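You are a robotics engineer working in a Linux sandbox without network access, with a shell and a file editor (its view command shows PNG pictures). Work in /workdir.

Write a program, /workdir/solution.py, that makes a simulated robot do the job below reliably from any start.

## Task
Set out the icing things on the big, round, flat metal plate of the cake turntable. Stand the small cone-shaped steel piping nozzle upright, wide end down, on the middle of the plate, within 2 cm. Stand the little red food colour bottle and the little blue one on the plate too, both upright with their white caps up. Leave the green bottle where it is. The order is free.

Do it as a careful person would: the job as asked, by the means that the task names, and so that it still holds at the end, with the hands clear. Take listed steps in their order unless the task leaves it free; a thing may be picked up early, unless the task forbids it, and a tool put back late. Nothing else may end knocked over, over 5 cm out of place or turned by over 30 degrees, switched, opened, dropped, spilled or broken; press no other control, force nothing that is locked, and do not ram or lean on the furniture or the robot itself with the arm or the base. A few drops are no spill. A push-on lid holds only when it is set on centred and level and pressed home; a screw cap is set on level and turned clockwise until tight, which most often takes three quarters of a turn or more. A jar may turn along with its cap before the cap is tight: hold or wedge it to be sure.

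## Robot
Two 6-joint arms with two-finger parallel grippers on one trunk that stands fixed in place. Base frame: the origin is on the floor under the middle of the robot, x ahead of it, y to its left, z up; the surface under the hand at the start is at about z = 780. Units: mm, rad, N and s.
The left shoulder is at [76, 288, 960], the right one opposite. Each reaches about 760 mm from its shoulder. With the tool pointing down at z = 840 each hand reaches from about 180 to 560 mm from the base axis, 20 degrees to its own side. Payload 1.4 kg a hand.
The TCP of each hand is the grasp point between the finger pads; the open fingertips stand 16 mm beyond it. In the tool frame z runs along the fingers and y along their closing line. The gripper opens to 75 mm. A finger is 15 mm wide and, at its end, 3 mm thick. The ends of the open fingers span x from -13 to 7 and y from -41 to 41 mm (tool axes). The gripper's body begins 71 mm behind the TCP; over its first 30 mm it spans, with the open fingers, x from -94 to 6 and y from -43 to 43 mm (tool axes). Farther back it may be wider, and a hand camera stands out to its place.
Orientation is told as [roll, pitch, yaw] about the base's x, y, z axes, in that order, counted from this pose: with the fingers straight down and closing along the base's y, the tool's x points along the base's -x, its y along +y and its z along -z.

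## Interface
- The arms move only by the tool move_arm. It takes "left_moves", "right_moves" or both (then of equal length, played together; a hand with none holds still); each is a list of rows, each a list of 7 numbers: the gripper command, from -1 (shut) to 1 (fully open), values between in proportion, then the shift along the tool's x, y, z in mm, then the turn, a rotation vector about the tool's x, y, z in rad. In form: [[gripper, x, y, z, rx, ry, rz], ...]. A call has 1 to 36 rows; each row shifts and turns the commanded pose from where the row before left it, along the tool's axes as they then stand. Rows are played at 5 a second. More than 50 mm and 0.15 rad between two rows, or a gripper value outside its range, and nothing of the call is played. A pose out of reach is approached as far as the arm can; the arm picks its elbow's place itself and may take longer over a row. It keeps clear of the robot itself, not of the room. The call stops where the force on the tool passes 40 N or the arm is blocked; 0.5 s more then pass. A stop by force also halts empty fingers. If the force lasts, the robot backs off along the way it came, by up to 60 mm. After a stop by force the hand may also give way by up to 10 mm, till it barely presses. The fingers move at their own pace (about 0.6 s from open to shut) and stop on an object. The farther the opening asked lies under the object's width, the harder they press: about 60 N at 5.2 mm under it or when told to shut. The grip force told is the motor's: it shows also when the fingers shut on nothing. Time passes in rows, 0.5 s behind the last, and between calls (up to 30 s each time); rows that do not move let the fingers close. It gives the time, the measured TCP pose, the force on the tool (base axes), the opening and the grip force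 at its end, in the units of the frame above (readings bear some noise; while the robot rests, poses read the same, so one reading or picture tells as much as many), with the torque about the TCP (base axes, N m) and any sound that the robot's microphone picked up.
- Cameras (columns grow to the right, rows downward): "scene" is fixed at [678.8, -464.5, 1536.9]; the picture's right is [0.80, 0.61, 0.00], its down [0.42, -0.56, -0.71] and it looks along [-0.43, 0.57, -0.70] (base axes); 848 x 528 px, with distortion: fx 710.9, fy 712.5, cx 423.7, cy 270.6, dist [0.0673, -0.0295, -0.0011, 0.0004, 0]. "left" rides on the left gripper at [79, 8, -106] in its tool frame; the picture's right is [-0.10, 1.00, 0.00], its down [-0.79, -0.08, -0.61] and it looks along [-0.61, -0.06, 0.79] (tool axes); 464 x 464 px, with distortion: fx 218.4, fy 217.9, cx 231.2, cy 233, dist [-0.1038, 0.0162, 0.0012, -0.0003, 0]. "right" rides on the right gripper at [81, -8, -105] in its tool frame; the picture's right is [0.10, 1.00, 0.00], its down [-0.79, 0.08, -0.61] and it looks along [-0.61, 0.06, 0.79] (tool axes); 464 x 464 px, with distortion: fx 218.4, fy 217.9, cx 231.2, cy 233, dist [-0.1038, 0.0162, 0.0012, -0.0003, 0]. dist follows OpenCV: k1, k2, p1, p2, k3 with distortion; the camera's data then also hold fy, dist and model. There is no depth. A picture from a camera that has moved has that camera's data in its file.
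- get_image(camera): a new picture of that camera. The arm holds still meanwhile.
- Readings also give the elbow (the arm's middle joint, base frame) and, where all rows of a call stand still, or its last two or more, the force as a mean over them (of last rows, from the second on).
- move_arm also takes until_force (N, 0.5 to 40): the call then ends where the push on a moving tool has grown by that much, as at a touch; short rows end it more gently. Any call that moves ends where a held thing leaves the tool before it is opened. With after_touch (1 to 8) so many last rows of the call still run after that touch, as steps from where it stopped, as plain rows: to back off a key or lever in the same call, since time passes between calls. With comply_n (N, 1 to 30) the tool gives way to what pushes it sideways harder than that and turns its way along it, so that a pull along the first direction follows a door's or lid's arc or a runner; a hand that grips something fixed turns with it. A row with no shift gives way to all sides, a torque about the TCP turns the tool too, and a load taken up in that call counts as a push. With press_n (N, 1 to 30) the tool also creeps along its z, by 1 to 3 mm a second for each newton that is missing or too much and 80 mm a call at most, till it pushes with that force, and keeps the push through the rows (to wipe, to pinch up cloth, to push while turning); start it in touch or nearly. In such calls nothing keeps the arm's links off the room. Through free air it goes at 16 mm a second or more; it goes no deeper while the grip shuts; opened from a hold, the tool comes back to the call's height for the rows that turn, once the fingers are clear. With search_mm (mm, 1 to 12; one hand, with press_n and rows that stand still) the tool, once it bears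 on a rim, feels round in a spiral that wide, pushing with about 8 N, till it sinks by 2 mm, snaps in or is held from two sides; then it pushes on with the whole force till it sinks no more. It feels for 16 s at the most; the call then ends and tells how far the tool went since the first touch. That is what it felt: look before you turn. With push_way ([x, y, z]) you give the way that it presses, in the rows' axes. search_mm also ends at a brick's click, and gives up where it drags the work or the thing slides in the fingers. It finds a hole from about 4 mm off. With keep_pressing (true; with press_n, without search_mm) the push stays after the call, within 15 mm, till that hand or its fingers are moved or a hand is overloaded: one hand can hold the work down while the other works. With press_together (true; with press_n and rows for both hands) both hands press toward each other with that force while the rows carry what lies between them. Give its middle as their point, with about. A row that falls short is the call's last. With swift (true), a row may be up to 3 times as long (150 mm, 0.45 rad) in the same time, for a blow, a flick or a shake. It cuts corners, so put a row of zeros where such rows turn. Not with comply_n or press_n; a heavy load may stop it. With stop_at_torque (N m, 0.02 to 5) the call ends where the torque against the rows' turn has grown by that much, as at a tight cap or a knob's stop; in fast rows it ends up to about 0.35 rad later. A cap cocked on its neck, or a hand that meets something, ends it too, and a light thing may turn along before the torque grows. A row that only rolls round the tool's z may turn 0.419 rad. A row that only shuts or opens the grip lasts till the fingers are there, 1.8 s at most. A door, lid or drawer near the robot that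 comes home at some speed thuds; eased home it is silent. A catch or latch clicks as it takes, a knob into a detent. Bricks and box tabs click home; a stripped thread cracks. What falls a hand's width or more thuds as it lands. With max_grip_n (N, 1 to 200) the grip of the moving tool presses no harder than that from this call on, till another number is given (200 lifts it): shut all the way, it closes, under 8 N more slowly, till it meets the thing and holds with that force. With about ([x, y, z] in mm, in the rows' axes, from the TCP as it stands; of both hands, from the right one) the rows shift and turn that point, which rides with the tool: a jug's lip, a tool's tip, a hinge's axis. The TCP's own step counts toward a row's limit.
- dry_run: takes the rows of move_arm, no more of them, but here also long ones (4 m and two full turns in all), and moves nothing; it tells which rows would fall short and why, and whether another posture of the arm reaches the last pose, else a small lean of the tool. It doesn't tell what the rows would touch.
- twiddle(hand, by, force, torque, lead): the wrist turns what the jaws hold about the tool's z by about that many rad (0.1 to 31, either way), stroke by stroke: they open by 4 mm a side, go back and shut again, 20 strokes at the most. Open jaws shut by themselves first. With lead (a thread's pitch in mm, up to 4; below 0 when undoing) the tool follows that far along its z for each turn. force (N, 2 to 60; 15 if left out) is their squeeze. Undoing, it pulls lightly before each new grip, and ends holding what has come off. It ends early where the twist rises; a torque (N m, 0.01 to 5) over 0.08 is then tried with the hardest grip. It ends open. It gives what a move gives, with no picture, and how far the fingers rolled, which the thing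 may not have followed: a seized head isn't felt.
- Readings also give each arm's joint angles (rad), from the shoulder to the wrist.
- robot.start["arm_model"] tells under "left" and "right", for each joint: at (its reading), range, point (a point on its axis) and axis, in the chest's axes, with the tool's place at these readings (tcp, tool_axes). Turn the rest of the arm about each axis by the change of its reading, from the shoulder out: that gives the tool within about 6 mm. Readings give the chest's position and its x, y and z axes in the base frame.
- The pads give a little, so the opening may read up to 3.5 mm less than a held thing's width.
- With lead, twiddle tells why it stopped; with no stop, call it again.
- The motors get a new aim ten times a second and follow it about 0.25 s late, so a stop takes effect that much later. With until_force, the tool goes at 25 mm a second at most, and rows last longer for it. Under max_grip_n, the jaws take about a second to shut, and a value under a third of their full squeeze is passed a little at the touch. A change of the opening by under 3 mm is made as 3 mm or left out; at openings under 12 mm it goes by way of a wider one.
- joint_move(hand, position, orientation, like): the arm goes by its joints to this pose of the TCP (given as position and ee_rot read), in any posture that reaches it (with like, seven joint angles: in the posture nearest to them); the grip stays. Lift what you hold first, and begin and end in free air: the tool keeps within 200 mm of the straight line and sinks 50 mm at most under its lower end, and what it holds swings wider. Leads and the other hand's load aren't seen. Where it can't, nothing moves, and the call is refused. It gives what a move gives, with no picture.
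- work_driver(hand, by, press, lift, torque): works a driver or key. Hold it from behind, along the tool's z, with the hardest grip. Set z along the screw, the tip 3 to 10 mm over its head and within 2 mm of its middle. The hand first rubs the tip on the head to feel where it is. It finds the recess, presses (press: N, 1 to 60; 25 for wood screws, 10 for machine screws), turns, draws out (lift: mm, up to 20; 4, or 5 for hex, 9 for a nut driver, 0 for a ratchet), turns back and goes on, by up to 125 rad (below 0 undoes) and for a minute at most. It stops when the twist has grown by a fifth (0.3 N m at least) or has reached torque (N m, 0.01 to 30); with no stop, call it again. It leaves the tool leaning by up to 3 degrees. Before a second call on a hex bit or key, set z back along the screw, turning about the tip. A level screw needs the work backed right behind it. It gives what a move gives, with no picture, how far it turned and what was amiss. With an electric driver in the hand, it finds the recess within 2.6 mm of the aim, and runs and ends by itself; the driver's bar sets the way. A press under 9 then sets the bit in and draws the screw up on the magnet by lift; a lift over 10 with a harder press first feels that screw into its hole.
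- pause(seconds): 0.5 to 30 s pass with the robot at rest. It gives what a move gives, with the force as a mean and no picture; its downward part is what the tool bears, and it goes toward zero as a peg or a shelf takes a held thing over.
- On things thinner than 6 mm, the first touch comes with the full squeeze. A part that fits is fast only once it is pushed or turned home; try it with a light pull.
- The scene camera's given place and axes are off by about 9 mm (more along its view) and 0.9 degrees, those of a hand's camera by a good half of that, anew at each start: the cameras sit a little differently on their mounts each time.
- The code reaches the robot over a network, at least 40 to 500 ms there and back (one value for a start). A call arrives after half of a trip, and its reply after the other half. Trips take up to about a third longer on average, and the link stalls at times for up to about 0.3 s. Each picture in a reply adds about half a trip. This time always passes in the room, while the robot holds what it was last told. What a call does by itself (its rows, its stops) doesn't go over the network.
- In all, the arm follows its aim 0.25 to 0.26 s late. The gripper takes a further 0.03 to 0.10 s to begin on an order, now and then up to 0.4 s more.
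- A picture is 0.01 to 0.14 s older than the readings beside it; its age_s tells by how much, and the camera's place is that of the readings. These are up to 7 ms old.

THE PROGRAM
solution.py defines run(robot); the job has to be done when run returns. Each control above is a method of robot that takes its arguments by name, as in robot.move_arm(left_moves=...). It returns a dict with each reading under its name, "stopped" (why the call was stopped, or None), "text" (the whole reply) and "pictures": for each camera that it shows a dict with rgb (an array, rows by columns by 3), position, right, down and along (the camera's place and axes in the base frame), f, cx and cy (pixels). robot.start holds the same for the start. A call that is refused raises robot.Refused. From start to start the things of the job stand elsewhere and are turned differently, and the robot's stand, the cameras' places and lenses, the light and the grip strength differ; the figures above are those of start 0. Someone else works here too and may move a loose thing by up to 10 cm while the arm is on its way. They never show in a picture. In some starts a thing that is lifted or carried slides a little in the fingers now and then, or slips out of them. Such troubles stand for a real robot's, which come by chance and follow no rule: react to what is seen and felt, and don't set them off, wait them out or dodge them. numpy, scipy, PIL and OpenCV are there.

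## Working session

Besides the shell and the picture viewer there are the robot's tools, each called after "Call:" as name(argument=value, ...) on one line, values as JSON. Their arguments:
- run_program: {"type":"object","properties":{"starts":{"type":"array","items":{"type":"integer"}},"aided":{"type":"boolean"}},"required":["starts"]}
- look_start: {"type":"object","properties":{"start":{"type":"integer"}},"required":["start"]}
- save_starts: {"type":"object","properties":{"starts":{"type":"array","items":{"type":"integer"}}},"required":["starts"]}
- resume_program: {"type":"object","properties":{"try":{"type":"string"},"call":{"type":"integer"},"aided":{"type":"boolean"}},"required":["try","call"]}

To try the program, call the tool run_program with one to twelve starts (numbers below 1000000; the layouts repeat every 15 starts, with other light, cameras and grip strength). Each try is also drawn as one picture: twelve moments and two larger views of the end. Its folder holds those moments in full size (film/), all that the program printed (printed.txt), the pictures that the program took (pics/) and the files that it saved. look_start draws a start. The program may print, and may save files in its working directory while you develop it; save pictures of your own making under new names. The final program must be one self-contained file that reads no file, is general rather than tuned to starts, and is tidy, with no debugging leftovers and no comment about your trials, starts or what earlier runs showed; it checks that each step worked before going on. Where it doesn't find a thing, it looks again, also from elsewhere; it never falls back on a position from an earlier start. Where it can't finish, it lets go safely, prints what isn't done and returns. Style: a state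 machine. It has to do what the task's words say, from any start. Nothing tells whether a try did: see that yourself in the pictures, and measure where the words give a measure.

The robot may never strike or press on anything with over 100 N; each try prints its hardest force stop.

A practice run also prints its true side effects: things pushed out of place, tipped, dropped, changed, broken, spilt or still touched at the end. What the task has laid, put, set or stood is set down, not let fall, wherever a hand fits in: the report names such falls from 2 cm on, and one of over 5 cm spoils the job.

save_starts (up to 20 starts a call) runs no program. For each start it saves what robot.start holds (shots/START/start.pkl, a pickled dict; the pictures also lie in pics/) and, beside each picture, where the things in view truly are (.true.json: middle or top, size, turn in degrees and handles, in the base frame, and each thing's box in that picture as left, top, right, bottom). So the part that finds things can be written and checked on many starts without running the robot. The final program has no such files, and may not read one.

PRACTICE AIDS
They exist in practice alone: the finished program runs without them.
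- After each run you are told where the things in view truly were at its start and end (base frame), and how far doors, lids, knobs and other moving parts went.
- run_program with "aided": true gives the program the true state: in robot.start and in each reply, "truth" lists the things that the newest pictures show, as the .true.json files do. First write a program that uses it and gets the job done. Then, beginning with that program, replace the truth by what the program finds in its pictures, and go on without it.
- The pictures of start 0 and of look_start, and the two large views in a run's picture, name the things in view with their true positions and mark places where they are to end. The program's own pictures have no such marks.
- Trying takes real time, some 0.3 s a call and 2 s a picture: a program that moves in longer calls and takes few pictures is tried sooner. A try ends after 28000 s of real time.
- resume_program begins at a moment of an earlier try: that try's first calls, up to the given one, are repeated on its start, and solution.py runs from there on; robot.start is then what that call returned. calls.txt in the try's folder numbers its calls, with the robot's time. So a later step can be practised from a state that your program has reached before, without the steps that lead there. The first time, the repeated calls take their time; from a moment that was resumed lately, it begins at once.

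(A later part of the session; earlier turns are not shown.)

```bash
cd /workdir && grep -v "miss \[" runs/014_start34/dev.txt | cut -c1-230 | awk 'NR>20 && NR<150'
```

```text
  #12 t25 l rows16 g1.00  pos[390.8 389.6 948.4] F[3.5 1.6 0. ] gap75.0 gf0.1    
  #13 LOOK left 0.5s [0.82, 0.73] plate[460.6 232. ] err[-9.4  0. ] | red+3 st [332.  215.3   0. ] err[-10.   -0.7   0. ] tilt0 | pip-0 None 
SURVEY 
  #14 t29 l rows11 g1.00  pos[615.2 424.3 930.5] F[-10.1  -1.1  -1.9] gap75.0 gf0.1    
  #15 LOOK left 0.4s [] plate[460.6 232. ] err[-9.4  0. ] | pip-0 None 
SURVEY 
  #16 t34 l rows18 g1.00  pos[448.8 420.3 921.4] F[-0.9 -0.5 -1.4] gap75.0 gf0.1    
  #17 LOOK left 0.6s [0.81, 0.78] plate[460.9 231.8] err[-9.1 -0.2] | red+4 st [332.2 214.9   0. ] err[-9.8 -1.1  0. ] tilt0 | pip-0 None 
SURVEY 
  #18 t38 l rows12 g1.00  pos[551.7 230.7 977.4] F[-9.6  2.  -3.7] gap75.0 gf0.1    
  #19 LOOK left 1.6s [0.88, 0.81, 0.83, 0.68] plate[460.4 232. ] err[-9.6  0. ] | blu+3 st [546.8  -7.6   0. ] err[-7.2 -1.6  0. ] tilt0 | gre+3 st [643.8  -9.1   0. ] err[-6.2 -1.1  0. ] tilt0 | pip+1 ly [583.  495.1 189. ] err?
SURVEY 
  #20 t43 l rows13 g1.00  pos[472.7 498.1 918. ] F[5.  2.8 1.7] gap75.0 gf0.1    
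  #21 LOOK left 1.0s [0.8, 0.54] plate[460.5 231.7] err[-9.5 -0.3] | pip+1 ly [719.8 442.3 120.6] err?
SURVEY 
  #22 t46 l rows8 g1.00  pos[531.5 550.9 919.2] F[-6.8 -5.8 -2. ] gap75.0 gf0.1    
  #23 LOOK left 0.8s [0.81] plate[460.5 231.8] err[-9.5 -0.2]
SURVEY 
  #24 t48 l rows2 g1.00  pos[532.  548.8 920.9] F[5.7 4.4 0. ] gap75.0 gf0.0    
  #25 LOOK left 0.8s [0.84] plate[460.5 231.8] err[-9.5 -0.2] | pip-0 None 
SURVEY 
  #26 t52 l rows12 g1.00  pos[583.9 354.5 930.2] F[ 5.   0.8 -0.2] gap75.0 gf0.1    
  #27 LOOK left 2.6s [0.78, 0.68] plate[460.6 231.4] err[-9.4 -0.6] | pip+1 ly [582.5 494.8 191.1] err?
SURVEY 
  #28 t58 l rows11 g1.00  pos[414.1 494.9 975.6] F[4.3 2.9 2.1] gap75.0 gf0.0    
  #29 LOOK left 1.1s [0.83, 0.72] plate[460.6 231.5] err[-9.4 -0.5] | gre+4 st [643.6 -10.    0. ] err?
SURVEY 
CHOOSE 
  plan red bottle standing left h28 op56 pitch -0.80 spin 228 -> Place(offset=array([-34. ,  58.9,   0. ]), yaw=np.float64(1.6755160819145563))
APPROACH red bottle
  #30 t69 l rows31 g1.00  pos[299.5 178.9 939.6] F[ 1.2 -2.1 -1. ] gap75.0 gf0.0    
  #31 LOOK left 1.7s [0.87, 0.69, 0.74] plate[460.6 231.7] err[-9.4 -0.3] | red+5 st [331.7 215.1   0. ] err[-10.3  -0.9   0. ] tilt0 | pip+1 st [322.2 143.1   0. ] err[-10.8  -0.9   0.2] tilt0
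  #32 LOOK left 0.1s [0.86, 0.7, 0.71] plate[460.6 231.8] err[-9.4 -0.2] | red+6 st [331.7 215.1   0. ] err[-10.3  -0.9   0. ] tilt0 | pip+2 st [322.3 143.1   0. ] err[-10.7  -0.9   0.2] tilt0
SURVEY red bottle
CHOOSE red bottle
  plan piping nozzle standing left h16 op50 pitch -0.20 spin 234 -> Place(offset=array([0., 0., 0.]), yaw=np.float64(4.607669225265029))
APPROACH piping nozzle
  #33 t77 l rows9 g1.00  pos[324.  127.  906.4] F[-2.1  2.3 -0.3] gap75.0 gf0.1    
  #34 LOOK left 0.1s [0.97, 0.71] plate[460.5 231.8] err[-9.5 -0.2] | pip+3 st [322.3 143.1   0. ] err[-10.7  -0.9   0.2] tilt0
  #35 t79 l rows6 g0.33  pos[321.6 125.8 845.1] F[ 1.  -0.1  1.3] gap50.0 gf0.0    
ALIGN piping nozzle
  #36 LOOK left 0.1s [0.96, 0.56] plate[460.6 231.8] err[-9.4 -0.2] | pip+4 st [322.3 143.1   0. ] err[-10.7  -0.9   0.2] tilt0
  #37 t81 l rows4 g0.33  pos[324.4 131.3 818.7] F[-1.  -0.5  2. ] gap50.0 gf0.1    
  #38 t82 l rows3 g0.33  pos[329.  133.3 801.1] F[-1.  -0.8  2. ] gap50.0 gf0.1    
  #39 LOOK left 0.0s [0.74] plate[460.7 231.7] err[-9.3 -0.3] | pip+5 st [322.5 143.    0. ] err[-10.5  -1.    0.2] tilt0
GRASP piping nozzle
  #40 t85 l rows2 g-1.00 {'max_grip_n': 20} pos[328.1 134.2 799.6] F[-1.3 -0.1  2. ] gap19.4 gf18.1    
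  #41 t86 l rows2 g-1.00  pos[327.6 134.8 812.6] F[ 0.9 -2.3 -2.7] gap19.4 gf18.0    T[332. 144. 814.] 0
CARRY piping nozzle
  #42 t90 l rows18 g-1.00  pos[457.4 210.6 930.5] F[-6.5  2.8 -1.9] gap19.4 gf18.3    T[459. 214. 932.] 1
  #43 t91 l rows2 g-0.24  pos[469.8 227.1 926.7] F[-5.9  1.4 -1.8] gap28.4 gf0.2    T[473. 176. 881.] 100
  #44 t93 l rows2 g-1.00 {'max_grip_n': 20} pos[470.4 227.3 927.2] F[-2.8  0.7 -0.6] gap0.0 gf38.3    T[473. 176. 881.] 100
  DEV DROP
RECOVER piping nozzle
  PRINT the piping nozzle has slipped out of the fingers
  #45 t94 l rows2 g0.33 {'max_grip_n': 20} pos[470.4 227.3 927.2] F[-3.3  0.4 -0.8] gap50.3 gf0.2    
  #46 LOOK left 1.7s [0.95, 0.78] plate[460.4 231.9] err[-9.6 -0.1] | pip+1 ly [455.7 194.6 291.4] err[-9.7 -0.9  0.3] tilt100
  #47 LOOK scene 0.3s [0.92, 0.64, 0.58, 0.68] plate[460.4 231.8] err[-9.6 -0.2] | red+7 st [331.5 215.2   0. ] err[-10.5  -0.8   0. ] tilt0 | blu+4 st [546.5  -7.9   0. ] err[-7.5 -1.9  0. ] tilt0 | gre+5 st [643.4  -9.6   0. ] e
SURVEY piping nozzle
  #48 t101 l rows17 g0.33  pos[422.2 194.9 970.3] F[ 7.2 -2.6  2.8] gap50.3 gf0.0    
  #49 LOOK left 0.1s [0.83, 0.8, 0.87] plate[460.  232.1] err[-10.    0.1] | blu+5 st [545.8  -7.9   0. ] err[-8.2 -1.9  0. ] tilt0 | pip+2 ly [455.8 194.7 291.5] err[-9.5 -0.8  0.3] tilt100
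SURVEY piping nozzle
CHOOSE piping nozzle
  plan red bottle standing left h28 op56 pitch -0.80 spin 228 -> Place(offset=array([-34. ,  58.9,   0. ]), yaw=np.float64(1.6755160819145563))
APPROACH red bottle
  #50 t110 l rows26 g0.33  pos[299.3 180.8 937.9] F[ 2.1 -3.7 -0.4] gap50.3 gf0.1    
  #51 LOOK left 0.1s [0.86, 0.78, 0.64] plate[459.6 232.2] err[-10.4   0.2] | red+8 st [330.8 215.6   0. ] err[-11.2  -0.4   0. ] tilt0 | pip+3 ly [455.8 194.7 291.1] err[-9.6 -0.9  0.3] tilt100
  #52 t112 l rows8 g0.49  pos[308.4 182.4 840.7] F[-1.  -0.8  2. ] gap56.3 gf0.0    
ALIGN red bottle
  #53 LOOK left 0.4s [0.98, 0.57] plate[459.6 232.2] err[-10.4   0.2] | red+9 st [330.8 215.6   0. ] err[-11.2  -0.4   0. ] tilt0
  #54 t114 l rows4 g0.49  pos[322.  197.9 821.9] F[-2.4  1.5  1.8] gap56.3 gf0.1    
  #55 t116 l rows3 g0.49  pos[330.3 207.  810.3] F[-0.9 -0.4  2.1] gap56.3 gf0.2    
  #56 LOOK left 0.3s [0.97, 0.78] plate[459.7 232.2] err[-10.3   0.2] | red+10 st [330.8 215.7   0. ] err[-11.2  -0.3   0. ] tilt0
GRASP red bottle
  #57 t119 l rows2 g-1.00 {'max_grip_n': 20} pos[330.7 208.7 810.1] F[-0.5 -0.6  0.7] gap25.0 gf18.1    
  #58 t120 l rows1 g-1.00  pos[329.  209.9 813.9] F[ 1.6 -2.1 -3.1] gap25.0 gf18.0    T[339. 219. 820.] 1
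  #59 t120 l rows1 g-1.00  pos[331.8 207.5 815. ] F[ 0.6 -2.9 -3.6] gap25.0 gf18.2    T[342. 216. 821.] 0
CARRY red bottle
  #60 t126 l rows23 g-1.00  pos[289.9 237.9 919.3] F[-4.1  2.9 -2.1] gap25.0 gf18.1    T[293. 248. 924.] 24
  #61 t127 l rows2 g-0.09  pos[289.1 239.4 919.3] F[-1.9  2.5 -0.9] gap34.0 gf0.1    T[275. 273. 794.] 88
  #62 t130 l rows2 g-1.00 {'max_grip_n': 20} pos[288.8 237.9 919.4] F[-1.   0.3 -1.1] gap0.0 gf28.7    T[275. 272. 793.] 90
  DEV DROP
RECOVER red bottle
  PRINT the red bottle has slipped out of the fingers
  #63 t131 l rows2 g0.49 {'max_grip_n': 20} pos[288.8 238.  919.4] F[-0.2 -0.8 -0.1] gap56.0 gf0.0    
  #64 LOOK left 0.7s [0.85, 0.84] plate[459.9 232.5] err[-10.1   0.5] | red+1 ly [286.2 242.2 127.1] err[-11.1  -0.3  -0.5] tilt90
  #65 LOOK scene 0.1s [0.95, 0.57, 0.66, 0.7] plate[459.9 232.6] err[-10.1   0.6] | red-1 ly [286.2 242.1 127.1] | blu+6 st [545.6  -7.4   0. ] err[-8.4 -1.4  0. ] tilt0 | gre+6 st [642.5  -9.    0. ] err? | pip+4 ly [456.2 195.1 
SURVEY red bottle
  #66 t137 l rows20 g0.49  pos[220.9 244.6 944.4] F[-0.7 -0.4 -1.1] gap56.0 gf0.0    
  #67 LOOK left 0.4s [0.84, 0.8, 0.82, 0.85] plate[459.9 232.7] err[-10.1   0.7] | red+2 ly [286.3 242.5 127. ] err[-10.9   0.1  -0.5] tilt90 | blu+7 st [545.4  -7.4   0. ] err[-8.6 -1.4  0. ] tilt0 | gre+7 st [642.3  -9.1   0. ] 
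SURVEY red bottle
CHOOSE red bottle
  plan blue bottle standing left h28 op56 pitch 0.70 spin 342 -> Place(offset=array([34. , 58.9,  0. ]), yaw=np.float64(0.0))
APPROACH blue bottle
  #68 t143 l rows17 g0.49  pos[520.9   2.1 909.9] F[-5.7  4.4 -0.2] gap56.0 gf0.0    
  #69 LOOK left 0.4s [0.8, 0.82, 0.91] plate[460.  232.7] err[-10.    0.7] | blu+8 st [545.3  -7.3   0. ] err[-8.7 -1.3  0. ] tilt0 | gre+8 st [642.2  -9.    0. ] err[-7.8 -1.   0. ] tilt0
  #70 t145 l rows6 g0.49  pos[518.9  -3.1 852.3] F[-0.2 -0.5  1.3] gap56.0 gf0.1    
ALIGN blue bottle
  #71 LOOK left 0.4s [0.86, 0.9] plate[460.  232.7] err[-10.    0.7] | blu+9 st [545.1  -7.2   0. ] err[-8.9 -1.2  0. ] tilt0 | gre+9 st [642.   -8.9   0. ] err[-8.  -0.9  0. ] tilt0
  #72 t147 l rows4 g0.49  pos[536.3  -8.  835.2] F[-6.8  3.9  0.4] gap56.0 gf0.1    
  #73 t148 l rows3 g0.49  pos[549.6 -11.9 821.3] F[-6.3  2.9  1.3] gap56.0 gf0.2    
  #74 LOOK left 0.4s [0.7, 0.68] plate[459.9 232.8] err[-10.1   0.8] | blu+10 st [544.9  -7.    0. ] err[-9.1 -1.   0. ] tilt0 | gre+10 st [641.6  -8.7   0. ] err[-8.4 -0.7  0. ] tilt0
GRASP blue bottle
  #75 t152 l rows2 g-1.00 {'max_grip_n': 20} pos[551.1 -12.4 822.3] F[-2.7  1.9  1.1] gap24.8 gf17.9    
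  #76 t153 l rows2 g-1.00  pos[547.9 -10.9 832.9] F[ 4.6 -4.7 -2.9] gap24.8 gf17.8    T[550.  -5. 826.] 1
  #77 t154 l rows1 g-1.00  pos[550.6 -11.9 835.5] F[ 1.3 -0.9 -3.2] gap24.8 gf17.7    T[552.  -7. 828.] 0
CARRY blue bottle
  #78 t157 l rows14 g-1.00  pos[555.2 111.1 941.4] F[ 4.7 -2.8 -0.3] gap24.8 gf17.5    T[557. 113. 935.] 1
  #79 t158 l rows2 g-0.10  pos[556.9 128.2 945.6] F[ 8.3 -3.4  0.2] gap33.8 gf0.1   ['heardthud'] T[598. 117. 806.] 67
  #80 t161 l rows2 g-1.00 {'max_grip_n': 20} pos[554.9 128.3 944.8] F[ 4.7 -2.5  0.5] gap0.0 gf37.0    T[602. 117. 793.] 90
  DEV DROP
RECOVER blue bottle
  PRINT the blue bottle has slipped out of the fingers
  #81 t162 l rows2 g0.49 {'max_grip_n': 20} pos[554.5 128.6 944.5] F[-2.3  0.1 -1.9] gap55.8 gf0.0    
  #82 LOOK left 0.6s [0.8, 0.88] plate[459.9 232.8] err[-10.1   0.8] | blu-0 None  | gre+11 st [641.6  -8.7   0. ] err[-8.4 -0.7  0. ] tilt0
  #83 LOOK scene 0.2s [0.94, 0.79, 0.68, 0.64, 0.75] plate[460.1 233.2] err[-9.9  1.2] | red+3 ly [286.6 243.3 126.9] err[-10.6   0.9  -0.5] tilt90 | blu+1 ly [555.9 114.6   5.6] err[-9.3  1.2 -0.5] tilt90 | gre+12 st [642.1  -8. 
SURVEY blue bottle
  #84 t166 l rows10 g0.49  pos[511.1  72.3 928.2] F[-9.3  5.1 -3.6] gap55.8 gf0.1    
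  #85 LOOK left 0.1s [0.85, 0.8, 0.86, 0.86] plate[460.1 233.2] err[-9.9  1.2] | blu+2 ly [556.3 114.7   5.1] err[-8.8  1.  -0.5] tilt90 | gre+13 st [642.2  -8.    0. ] err[-7.8  0.   0. ] tilt0 | pip+6 ly [456.3 195.8 290.8] err[
SURVEY blue bottle
CHOOSE blue bottle
  plan piping nozzle lying left h15 op75.0 pitch 0.10 spin 0 -> Pull(shift=array([0., 0., 0.]), turn=np.float64(-1.0471975511965976))
APPROACH piping nozzle
  #86 t176 l rows20 g0.49  pos[465.1 184.9 938.6] F[ 9.7 -3.1  2.4] gap55.8 gf0.2    
  #87 LOOK left 0.1s [0.85, 0.62] plate[460.1 233.2] err[-9.9  1.2] | pip+7 ly [456.3 195.8 290.7] err[-9.3  0.2  0.3] tilt100
  #88 t177 l rows2 g1.00  pos[466.5 184.  939.5] F[-9.   3.3 -3.2] gap74.8 gf0.0    
ALIGN piping nozzle
  #89 t178 l rows1 g1.00  pos[472.1 183.4 936.2] F[-6.5  0.9 -2.5] gap74.8 gf0.0    
  #90 LOOK left 0.1s [0.87, 0.9, 0.79] plate[460.2 233.2] err[-9.8  1.2] | gre+14 st [642.2  -8.    0. ] err[-7.8 -0.   0. ] tilt0 | pip+8 ly [456.4 195.8 290.5] err[-9.3  0.2  0.3] tilt100
```

View /workdir/runs/014_start34/film.png

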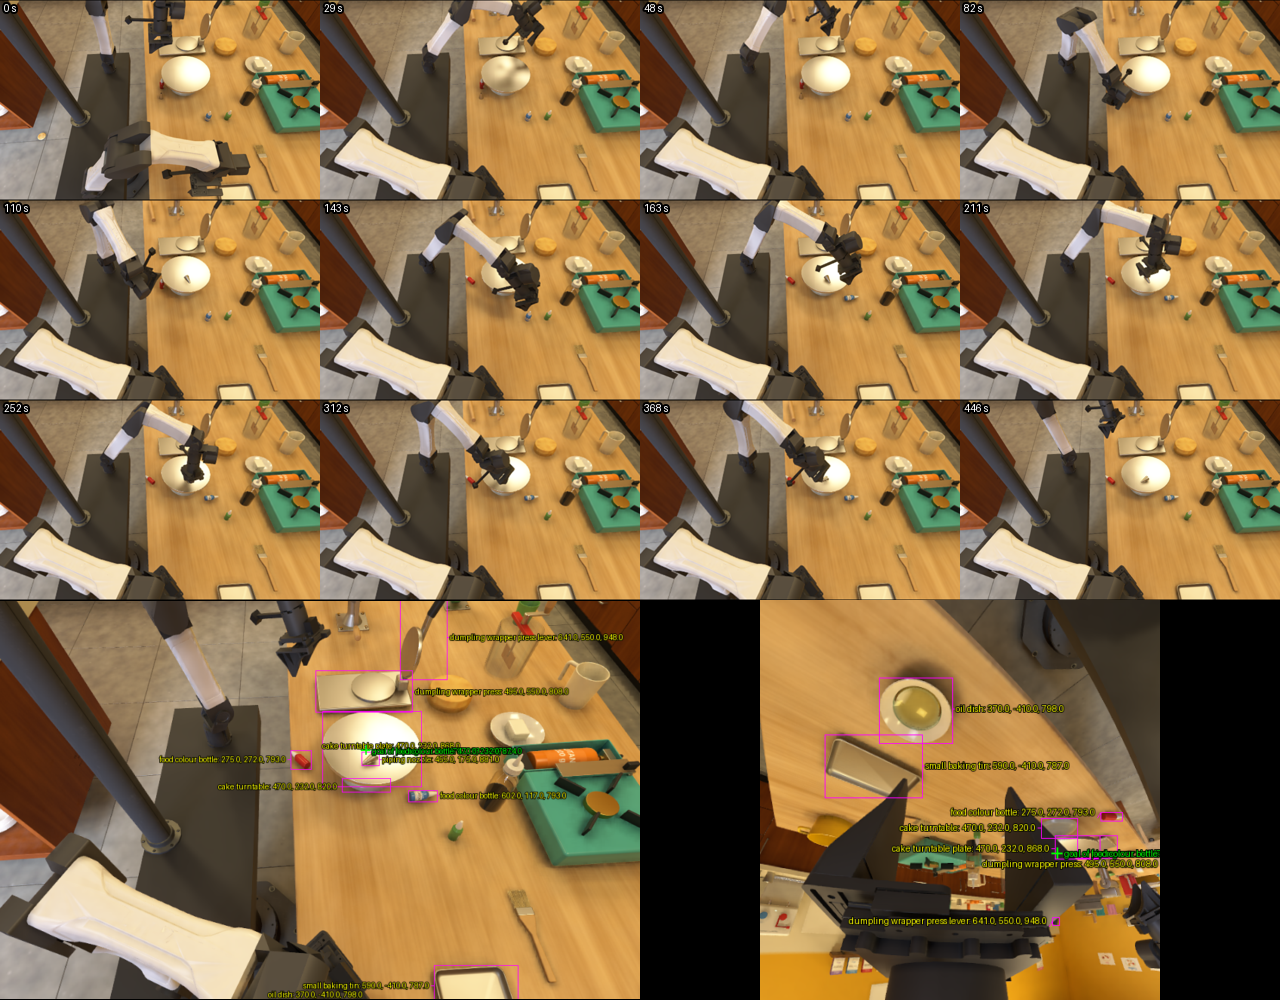

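```bash
cd /workdir && grep -v "miss \[" runs/014_start34/dev.txt | cut -c1-200 | awk 'NR<=20'; echo ....; grep -v "miss \[" runs/014_start34/dev.txt | sed -e 's/plate\[[^]]*\] err\[[^]]*\]//' -e 's/| \(gre\|blu\|red\)[^|]*//g' | cut -c1-170 | awk 'NR>=150 && NR<290' | grep -v "^SURVEY\|^CHOOSE"
```

```text
  #0 LOOK scene 0.8s [0.9, 0.59, 0.58, 0.67, 0.52] plate[463.2 228.7] err[-6.8 -3.3] | red+1 st [334.9 211.5   0. ] err[-7.1 -4.5  0. ] tilt0 | blu+1 st [550.9  -9.6   0. ] err[-3.1 -3.6  0. ] tilt0 |
  #0 LOOK left 0.4s [0.93, 0.94, 0.68] plate[463.4 231. ] err[-6.6 -1. ] | red+2 st [335.  214.3   0. ] err[-7.  -1.7  0. ] tilt0
  #0 LOOK right 0.3s [0.96, 0.72, 0.86] plate[461.8 231.9] err[-8.2 -0.1] | blu+2 st [547.6  -7.1   0. ] err[-6.4 -1.1  0. ] tilt0 | gre+2 st [644.6  -8.9   0. ] err[-5.4 -0.9  0. ] tilt0
SURVEY 
  #1 t4 r rows11 g1.00  pos[ 286.3 -400.2 1013.7] F[ 2.8 -2.1  1.9] gap75.0 gf0.0    
  #2 t8 l rows15 g1.00  pos[539.5 464.5 931.2] F[-11.1  -4.5  -3.6] gap75.0 gf0.0    
  #3 LOOK left 0.4s [0.93, 0.97] plate[461.4 232.3] err[-8.6  0.3]
SURVEY 
  #4 t10 l rows5 g1.00  pos[483.3 445.2 986.2] F[6.8 2.6 2.5] gap75.0 gf0.1    
  #5 LOOK left 0.4s [0.92, 0.92] plate[461.3 232.2] err[-8.7  0.2] | pip-0 None 
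SURVEY 
  #6 t13 l rows5 g1.00  pos[494.3 420.2 927.8] F[7.7 2.8 1.5] gap75.0 gf0.0    
  #7 LOOK left 0.8s [0.82] plate[461.9 231.8] err[-8.1 -0.2] | pip-0 None 
SURVEY 
  #8 t15 l rows4 g1.00  pos[553.7 390.7 928. ] F[-8.9 -0.3 -1.1] gap75.0 gf0.0    
  #9 LOOK left 0.7s [0.65] plate[461.4 231.8] err[-8.6 -0.2] | pip-0 None 
SURVEY 
  #10 t21 l rows19 g1.00  pos[528.9 399.3 923.1] F[3.9 1.8 0.7] gap75.0 gf0.1    
  #11 LOOK left 0.4s [0.91] plate[461.  231.8] err[-9.  -0.2] | pip-0 None 
SURVEY 
....
  #91 t180 l rows3 g1.00  pos[468.4 182.3 906.5] F[ 2.1 -0.1  1.4] gap74.8 gf0.0    
  #92 t180 l rows1 g1.00  pos[468.  181.1 908.8] F[-2.2  0.4 -1.5] gap74.8 gf0.1    
  #93 t181 l rows1 g1.00  pos[468.8 182.5 908.7] F[-2.3 -0.1 -1.1] gap74.8 gf0.0    
  #94 t182 l rows1 g1.00  pos[468.2 183.3 909.4] F[ 0.5 -0.3 -0.1] gap74.8 gf0.0    
  #95 t183 l rows1 g1.00  pos[467.7 181.2 910.3] F[-2.7  1.7 -1.1] gap74.8 gf0.1    
  #96 t184 l rows1 g1.00  pos[474.6 180.2 911.8] F[-5.6  2.1 -1.3] gap74.8 gf0.0    
  #97 t185 l rows3 g1.00  pos[470.4 178.6 890.9] F[-7.9  2.1  0.2] gap74.8 gf0.0    
  #98 t186 l rows1 g1.00  pos[470.2 178.2 891.1] F[-5.6  2.7 -1.3] gap74.8 gf0.1    
  #99 t187 l rows1 g1.00  pos[471.  179.8 891.6] F[-6.6  2.1 -1. ] gap74.8 gf0.1    
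  #100 LOOK left 2.2s [0.75, 0.52]  | pip+1 ly [235.6 109.1  83. ] err?
  #101 t191 l rows6 g1.00  pos[470.6 181.4 939.4] F[ 4.  -1.2  0.6] gap74.8 gf0.1    
  #102 LOOK left 1.7s [0.88, 0.67]  | pip+1 ly [456.6 195.7 290.6] err[-9.1  0.2  0.3] tilt100
  #103 LOOK left 0.1s [0.87, 0.69]  | pip+2 ly [456.5 195.6 290.8] err[-9.1  0.   0.3] tilt100
  plan piping nozzle lying left h15 op75.0 pitch 0.10 spin 0 -> Pull(shift=array([0., 0., 0.]), turn=np.float64(-1.0471975511965976))
APPROACH piping nozzle
  #104 t199 l rows2 g1.00  pos[470.5 182.5 938.7] F[-4.4  0.8 -1.2] gap74.8 gf0.0    
  #105 LOOK left 0.1s [0.87, 0.87, 0.74]  | pip+3 ly [456.4 195.7 290.8] err[-9.2  0.1  0.3] tilt100
  #106 t200 l rows2 g1.00  pos[471.1 183.6 938.8] F[-5.7  1.2 -1.4] gap74.8 gf0.0    
ALIGN piping nozzle
  #107 LOOK left 0.1s [0.87, 0.86, 0.73]  | pip+4 ly [456.4 195.6 290.7] err[-9.2 -0.   0.3] tilt100
  #108 t202 l rows4 g1.00  pos[470.6 181.5 910.1] F[ 3.  -0.5  1.6] gap74.8 gf0.0    
  #109 t203 l rows3 g1.00  pos[470.3 180.5 891.2] F[0.1 0.1 2.8] gap74.8 gf0.1    
  #110 t204 l rows1 g1.00  pos[470.  180.1 891.4] F[-3.6  1.9  0.2] gap74.8 gf0.1    
  #111 t205 l rows1 g1.00  pos[469.5 179.1 891.3] F[-3.8  1.2  1.2] gap74.8 gf0.1    
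  #112 t206 l rows1 g1.00  pos[475.2 178.2 891.7] F[ 0.8 -0.5  0.8] gap74.8 gf0.0    
  #113 t206 l rows1 g1.00  pos[470.8 178.7 892.2] F[ 3.4 -0.2 -0.5] gap74.8 gf0.0    
  #114 LOOK left 2.2s [0.8]  | pip-0 ly [456.4 195.6 290.7]
  #115 t211 l rows6 g1.00  pos[464.9 182.6 938.8] F[-0.5 -0.7 -0.9] gap74.8 gf0.0    
  #116 t212 l rows1 g1.00  pos[471.3 180.8 941.7] F[-5.2  0.9 -1.5] gap74.8 gf0.0    
  #117 LOOK left 0.1s [0.86, 0.87, 0.65]  | pip+1 ly [456.3 195.6 290.7] err[-7.4  0.   0.3] tilt100
  #118 LOOK left 0.1s [0.87, 0.87, 0.63]  | pip+2 ly [456.2 195.6 290.7] err[-7.5  0.   0.3] tilt100
  plan piping nozzle lying left h15 op75.0 pitch 0.10 spin 0 -> Pull(shift=array([0., 0., 0.]), turn=np.float64(-1.0471975511965976))
APPROACH piping nozzle
  #119 t218 l rows2 g1.00  pos[466.1 184.7 930.7] F[ 2.5 -1.6  1.7] gap74.8 gf0.1    
  #120 LOOK left 0.1s [0.83, 0.71]  | pip+3 ly [456.1 195.8 290.6] err[-7.5  0.2  0.3] tilt100
  #121 t220 l rows2 g1.00  pos[466.4 182.7 935.2] F[-5.3  1.9 -1.7] gap74.8 gf0.1    
ALIGN piping nozzle
  #122 t220 l rows1 g1.00  pos[473.4 182.1 936.1] F[ 2.8 -0.9  0.9] gap74.8 gf0.1    
  #123 t221 l rows1 g1.00  pos[464.3 183.3 933.5] F[ 9.8 -3.3  2.2] gap74.8 gf0.0    
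  #124 t222 l rows1 g1.00  pos[468.8 182.  938.3] F[-1.6  0.3 -1. ] gap74.8 gf0.2    
  #125 LOOK left 0.1s [0.84, 0.71]  | pip+4 ly [456.1 195.8 290.5] err[-7.6  0.2  0.3] tilt100
  #126 t224 l rows4 g1.00  pos[469.4 181.3 909. ] F[-5.9  2.3  0.7] gap74.8 gf0.0    
  #127 t225 l rows3 g1.00  pos[468.  175.7 891.8] F[-1.   1.1  1.8] gap74.8 gf0.1    
  #128 t226 l rows1 g1.00  pos[470.2 177.6 891.2] F[-5.2  1.6 -0.1] gap74.8 gf0.0    
  #129 LOOK left 2.1s [0.81]  | pip-0 ly [456.1 195.8 290.5]
  #130 t230 l rows6 g1.00  pos[468.9 181.3 936.4] F[-1.5  0.  -2. ] gap74.8 gf0.1    
  #131 LOOK left 0.1s [0.87, 0.71]  | pip+1 ly [456.  195.8 290.5] err[-7.7  0.2  0.3] tilt100
  #132 LOOK left 0.1s [0.85, 0.63]  | pip+2 ly [456.  195.8 290.5] err[-7.7  0.2  0.3] tilt100
  plan piping nozzle lying left h15 op75.0 pitch 0.10 spin 0 -> Pull(shift=array([0., 0., 0.]), turn=np.float64(-1.0471975511965976))
APPROACH piping nozzle
  #133 t236 l rows2 g1.00  pos[469.6 182.4 939. ] F[ 2.1 -1.1 -1.7] gap74.8 gf0.1    
  #134 LOOK left 0.1s [0.88, 0.76]  | pip+3 ly [455.9 195.8 290.5] err[-7.7  0.2  0.3] tilt100
  #135 t238 l rows2 g1.00  pos[469.1 183.8 938.5] F[-9.4  3.  -3. ] gap74.8 gf0.1    
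ALIGN piping nozzle
  #136 LOOK left 0.1s [0.86, 0.7]  | pip+4 ly [455.9 195.7 290.5] err[-7.8  0.1  0.3] tilt100
  #137 t239 l rows4 g1.00  pos[466.3 179.3 908.6] F[-9.3  4.2 -1. ] gap74.8 gf0.0    
  #138 t240 l rows1 g1.00  pos[468.2 180.5 909.3] F[-4.3  2.3 -1.5] gap74.8 gf0.0    
  #139 t241 l rows3 g1.00  pos[468.2 177.7 891. ] F[-1.7  2.7  2.7] gap74.8 gf0.1    
  #140 t242 l rows1 g1.00  pos[468.6 178.9 891.4] F[ 4.8 -2.   2.7] gap74.8 gf0.1    
  #141 t243 l rows1 g1.00  pos[468.5 179.4 891.2] F[-5.   2.  -1.6] gap74.8 gf0.0    
  #142 t244 l rows1 g1.00  pos[471.9 176.  891.6] F[-8.8  2.4 -0.9] gap74.8 gf0.1    
  #143 t245 l rows1 g1.00  pos[471.5 178.7 892.3] F[-2.1  0.8  0.4] gap74.8 gf0.0    
  #144 LOOK left 0.1s [0.81, 0.43]  | pip+5 ly [455.8 195.7 290.5] err[-8.8  0.1  0.3] tilt100
  #145 t246 l rows2 g1.00  pos[472.2 178.8 890.8] F[ 2.4 -0.9  5.4] gap74.8 gf0.2    
  #146 t247 l rows2 g1.00  pos[469.3 179.4 890.7] F[ 5.1 -1.7  8. ] gap74.8 gf0.1    
  #147 t248 l rows1 g1.00  pos[468.5 181.  891.6] F[-1.9  1.3 -0.7] gap74.8 gf0.1    
PULL piping nozzle
  #148 t252 l rows2 g-1.00 {'max_grip_n': 10} pos[468.1 180.5 891.7] F[-0.1 -0.4  0.2] gap21.6 gf13.3    
  #149 t256 l rows16 g-1.00  pos[476.  176.  895.6] F[ 7.9 -2.7  0.2] gap21.6 gf13.4    
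  #150 t257 l rows3 g-1.00  pos[480.6 176.6 891.4] F[-0.1 -0.9  3.4] gap21.6 gf13.2    
  #151 t259 l rows3 g-1.00  pos[481.  176.6 891.1] F[ 0.4 -1.2  6.3] gap21.6 gf13.1    
  #152 t259 l rows1 g-1.00  pos[480.9 176.7 892.5] F[-1.4  0.3  1.5] gap21.6 gf12.8    
  #153 t261 l rows2 g1.00 {'max_grip_n': 20} pos[483.8 174.  893.8] F[ 3.8 -2.1  1. ] gap74.6 gf0.0    
  #154 t263 l rows6 g1.00  pos[480.1 178.5 938.3] F[-0.1 -0.9 -2.7] gap74.6 gf0.2    
  #155 t263 l rows1 g1.00  pos[488.8 177.3 943.6] F[-6.2  0.3 -0.5] gap74.6 gf0.1    
  #156 t264 l rows1 g1.00  pos[482.6 179.3 937.1] F[-5.   1.7  0.1] gap74.6 gf0.1    
  #157 LOOK left 1.7s [0.87, 0.81, 0.78, 0.86]  | pip+1 ly [459.1 186.1 203.6] err[-10.1   0.7   0.3] tilt100
  #158 LOOK left 0.1s [0.93, 0.83, 0.77, 0.85]  | pip+2 ly [459.2 186.2 203.8] err[-10.    0.8   0.3] tilt100
  plan piping nozzle lying left h22 op50 pitch 0.80 spin 180 -> Place(offset=array([-48. , -83.1,   0. ]), yaw=np.float64(4.1887902047863905))
APPROACH piping nozzle
  #159 t275 l rows35 g1.00  pos[405.5 154.1 955.9] F[ 2.6 -2.2  1.2] gap74.6 gf0.1    
  #160 LOOK left 0.1s [0.82, 0.91, 0.62]  | pip+3 ly [459.  186.1 203.9] err[-10.1   0.6   0.3] tilt100
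  #161 t278 l rows3 g0.33  pos[408.3 155.6 929.1] F[-0.8 -0.3  1.6] gap50.7 gf0.0    
ALIGN piping nozzle
  #162 t278 l rows1 g0.33  pos[407.8 155.2 924.3] F[-2.2  1.6 -1.1] gap50.7 gf0.1    
  #163 t279 l rows1 g0.33  pos[410.1 154.3 927.1] F[-5.3  4.2 -1.4] gap50.7 gf0.0    
  #164 LOOK left 0.1s [0.82, 0.92, 0.58]  | pip+4 ly [458.9 186.  204.1] err[-10.2   0.4   0.3] tilt100
  #165 t281 l rows4 g0.33  pos[424.8 166.1 907. ] F[-2.7  0.4  1.8] gap50.7 gf0.0    
  #166 t282 l rows1 g0.33  pos[426.8 164.5 908. ] F[-5.8  3.7 -1.5] gap50.7 gf0.0    
  #167 t283 l rows1 g0.33  pos[428.  162.5 912.9] F[ 0.2  0.5 -3.3] gap50.7 gf0.0    
  #168 t284 l rows3 g0.33  pos[444.4 169.9 900.9] F[-3.3  1.7  1. ] gap50.7 gf0.0    
  #169 t285 l rows1 g0.33  pos[442.1 168.8 896.9] F[-2.1  2.2 -1.1] gap50.7 gf0.1    
  #170 LOOK left 1.0s [0.89, 0.93]  | pip-0 ly [459.  185.9 204.1]
  #171 t288 l rows6 g0.33  pos[410.6 151.6 934.2] F[ 4.1 -3.3 -0.1] gap50.7 gf0.1    
  #172 LOOK left 0.1s [0.8, 0.91, 0.62]  | pip+1 ly [458.9 185.9 204. ] err[-10.2   0.4   0.3] tilt100
  #173 LOOK left 0.1s [0.81, 0.91, 0.59]  | pip+2 ly [458.9 185.9 204.1] err[-10.2   0.3   0.3] tilt100
  plan piping nozzle lying left h22 op50 pitch 0.80 spin 180 -> Place(offset=array([-48. , -83.1,   0. ]), yaw=np.float64(4.1887902047863905))
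APPROACH piping nozzle
  #174 t290 l rows2 g0.33  pos[411.4 151.8 934.5] F[-0.6 -0.2  0.7] gap50.7 gf0.0    
  #175 LOOK left 0.1s [0.77, 0.9, 0.67]  | pip+3 ly [458.9 185.9 204.2] err[-10.2   0.3   0.3] tilt100
  #176 t292 l rows2 g0.33  pos[411.  153.3 930.3] F[-1.   0.  -0.1] gap50.7 gf0.1    
ALIGN piping nozzle
  #177 LOOK left 0.1s [0.83, 0.91, 0.65]  | pip+4 ly [458.9 185.9 204.2] err[-10.2   0.3   0.3] tilt100
  #178 t293 l rows4 g0.33  pos[425.1 166.5 905.3] F[ 0.1 -1.3  1.4] gap50.7 gf0.1    
  #179 t294 l rows1 g0.33  pos[424.  164.8 905.4] F[-1.2  1.9 -1. ] gap50.7 gf0.1    
  #180 t295 l rows1 g0.33  pos[426.8 164.4 909.1] F[-2.7  1.1 -1. ] gap50.7 gf0.1    
  #181 t296 l rows3 g0.33  pos[442.8 166.9 898.6] F[-4.   2.3  1. ] gap50.7 gf0.0    
  #182 t297 l rows1 g0.33  pos[439.4 171.2 896.1] F[ 2.8 -3.2 -0.1] gap50.7 gf0.1    
  #183 t298 l rows1 g0.33  pos[439.5 171.1 895.7] F[-2.6  0.5  0.4] gap50.7 gf0.1    
  #184 t299 l rows1 g0.33  pos[441.  169.8 897.4] F[-4.9  3.5 -0.8] gap50.7 gf0.0    
  #185 LOOK left 0.9s [0.91, 0.93]  | pip-0 ly [458.9 185.8 204.2]
  #186 t302 l rows6 g0.33  pos[410.4 154.8 930.8] F[ 2.9 -0.9 -1.1] gap50.7 gf0.0    
  #187 LOOK left 0.1s [0.82, 0.9, 0.56]  | pip+1 ly [458.8 185.8 204.2] err[-10.3   0.3   0.3] tilt100
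  #188 LOOK left 0.1s [0.81, 0.9, 0.63]  | pip+2 ly [458.8 185.8 204.1] err[-10.3   0.3   0.3] tilt100
  plan piping nozzle lying left h22 op50 pitch 0.80 spin 180 -> Place(offset=array([-48. , -83.1,   0. ]), yaw=np.float64(4.1887902047863905))
APPROACH piping nozzle
  #189 t304 l rows2 g0.33  pos[411.4 151.2 931.6] F[-2.   2.  -0.5] gap50.7 gf0.1    
  #190 LOOK left 0.1s [0.82, 0.9, 0.59]  | pip+3 ly [458.7 185.8 204.1] err[-10.4   0.2   0.3] tilt100
  #191 t306 l rows2 g0.33  pos[410.  152.8 929.8] F[-2.8  2.3 -0.1] gap50.7 gf0.1    
ALIGN piping nozzle
  #192 LOOK left 0.1s [0.83, 0.91, 0.55]  | pip+4 ly [458.7 185.8 204.1] err[-10.4   0.2   0.3] tilt100
  #193 t307 l rows4 g0.33  pos[424.2 162.4 907.3] F[-0.5  0.2  2.2] gap50.7 gf0.1    
  #194 t308 l rows1 g0.33  pos[424.2 163.9 906.8] F[-4.   2.  -0.9] gap50.7 gf0.1    
  #195 t309 l rows1 g0.33  pos[428.  162.6 911.5] F[-1.2  0.7  1.1] gap50.7 gf0.1    
  #196 t310 l rows3 g0.33  pos[439.3 169.4 895.1] F[-1.7 -1.4  2.7] gap50.7 gf0.0    
  #197 t311 l rows1 g0.33  pos[438.9 170.6 895.4] F[-2.7  1.4  0.9] gap50.7 gf0.0    
  #198 t312 l rows1 g0.33  pos[440.  169.3 895.5] F[-4.7  1.3 -1.2] gap50.7 gf0.0    
  #199 t312 l rows1 g0.33  pos[442.2 168.4 901. ] F[ 2.4 -2.8 -2.1] gap50.7 gf0.0    
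```

```bash
cd /workdir && cat over.py && python3 over.py 014_start34 100,170,164,3,5,7,13,19 0.7 4
```

```text
import sys,pickle,cv2
from prog import *
def load(run):
    D=pickle.load(open(f'runs/{run}/log.pkl','rb')); return D
def views(D):
    L=D['log']; out=[]; k=0
    for i,(tag,ws,_) in D['worlds']:
        if i==0: name=('scene','left','right')[k]; k+=1; pic=L[0][2]['pictures'][name]; r=L[0][2]
        else:
            name=L[i][1]['camera']; pic=L[i][2]['pictures'][name]
            r=[l[2] for l in L[:i] if l[0]!='get_image' and 'left_position' in l[2]][-1]
        out.append((i,name,pic,r,ws,L[i][2].get('truth')))
    return out
def world_at(D,ws):
    w=World(D['log'][0][2]); w.x,w.P=ws[0].copy(),ws[1].copy(); w.plate_known=True
    for th,s in zip(w.things,ws[2]): th.posture,th.floor,th.hand,th.sightings=s
    return w
def draw(w,v,pic,scale,crop=None,gamma=.75):
    im=np.uint8(255*(np.asarray(pic['rgb'])[...,::-1]/255.)**gamma); x0,y0,x1,y1=crop or (0,0,*v.size)
    im=cv2.resize(im[y0:y1,x0:x1],None,fx=scale,fy=scale,interpolation=cv2.INTER_CUBIC)
    w._mask_arms(v)
    for it in [TURNTABLE]+([FINGERS] if v.hand else [])+[t for t in w.things if t.posture and (t.posture!='held' or t.hand==v.hand)]:
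        for u in w._outline(v,it,w.x).pixels:
            cv2.circle(im,tuple(int(a) for a in np.round((u-[x0,y0]+.5)*scale-.5)),1,(0,255,0) if it is not FINGERS else (255,255,0),-1)
    return im[::-1,::-1].copy() if v.hand else im
if __name__=='__main__':
    D=load(sys.argv[1]); want=[int(a) for a in sys.argv[2].split(',')]; scale=float(sys.argv[3]); cols=int(sys.argv[4]); crop=tuple(map(int,sys.argv[5].split(','))) if len(sys.argv)>5 else None
    ims=[]
    for i,name,pic,r,ws,_ in views(D):
        if i in want:
            im=draw(world_at(D,ws),View(name,pic,r),pic,scale,crop); cv2.putText(im,f'#{i}',(3,14),0,.5,(0,0,255),1); ims.append(im)
    h=max(i.shape[0] for i in ims);w=max(i.shape[1] for i in ims); S=np.zeros(((len(ims)+cols-1)//cols*h,cols*w,3),np.uint8)
    for k,i in enumerate(ims): S[k//cols*h:k//cols*h+i.shape[0],k%cols*w:k%cols*w+i.shape[1]]=i
    cv2.imwrite('v/o.png',S)
```

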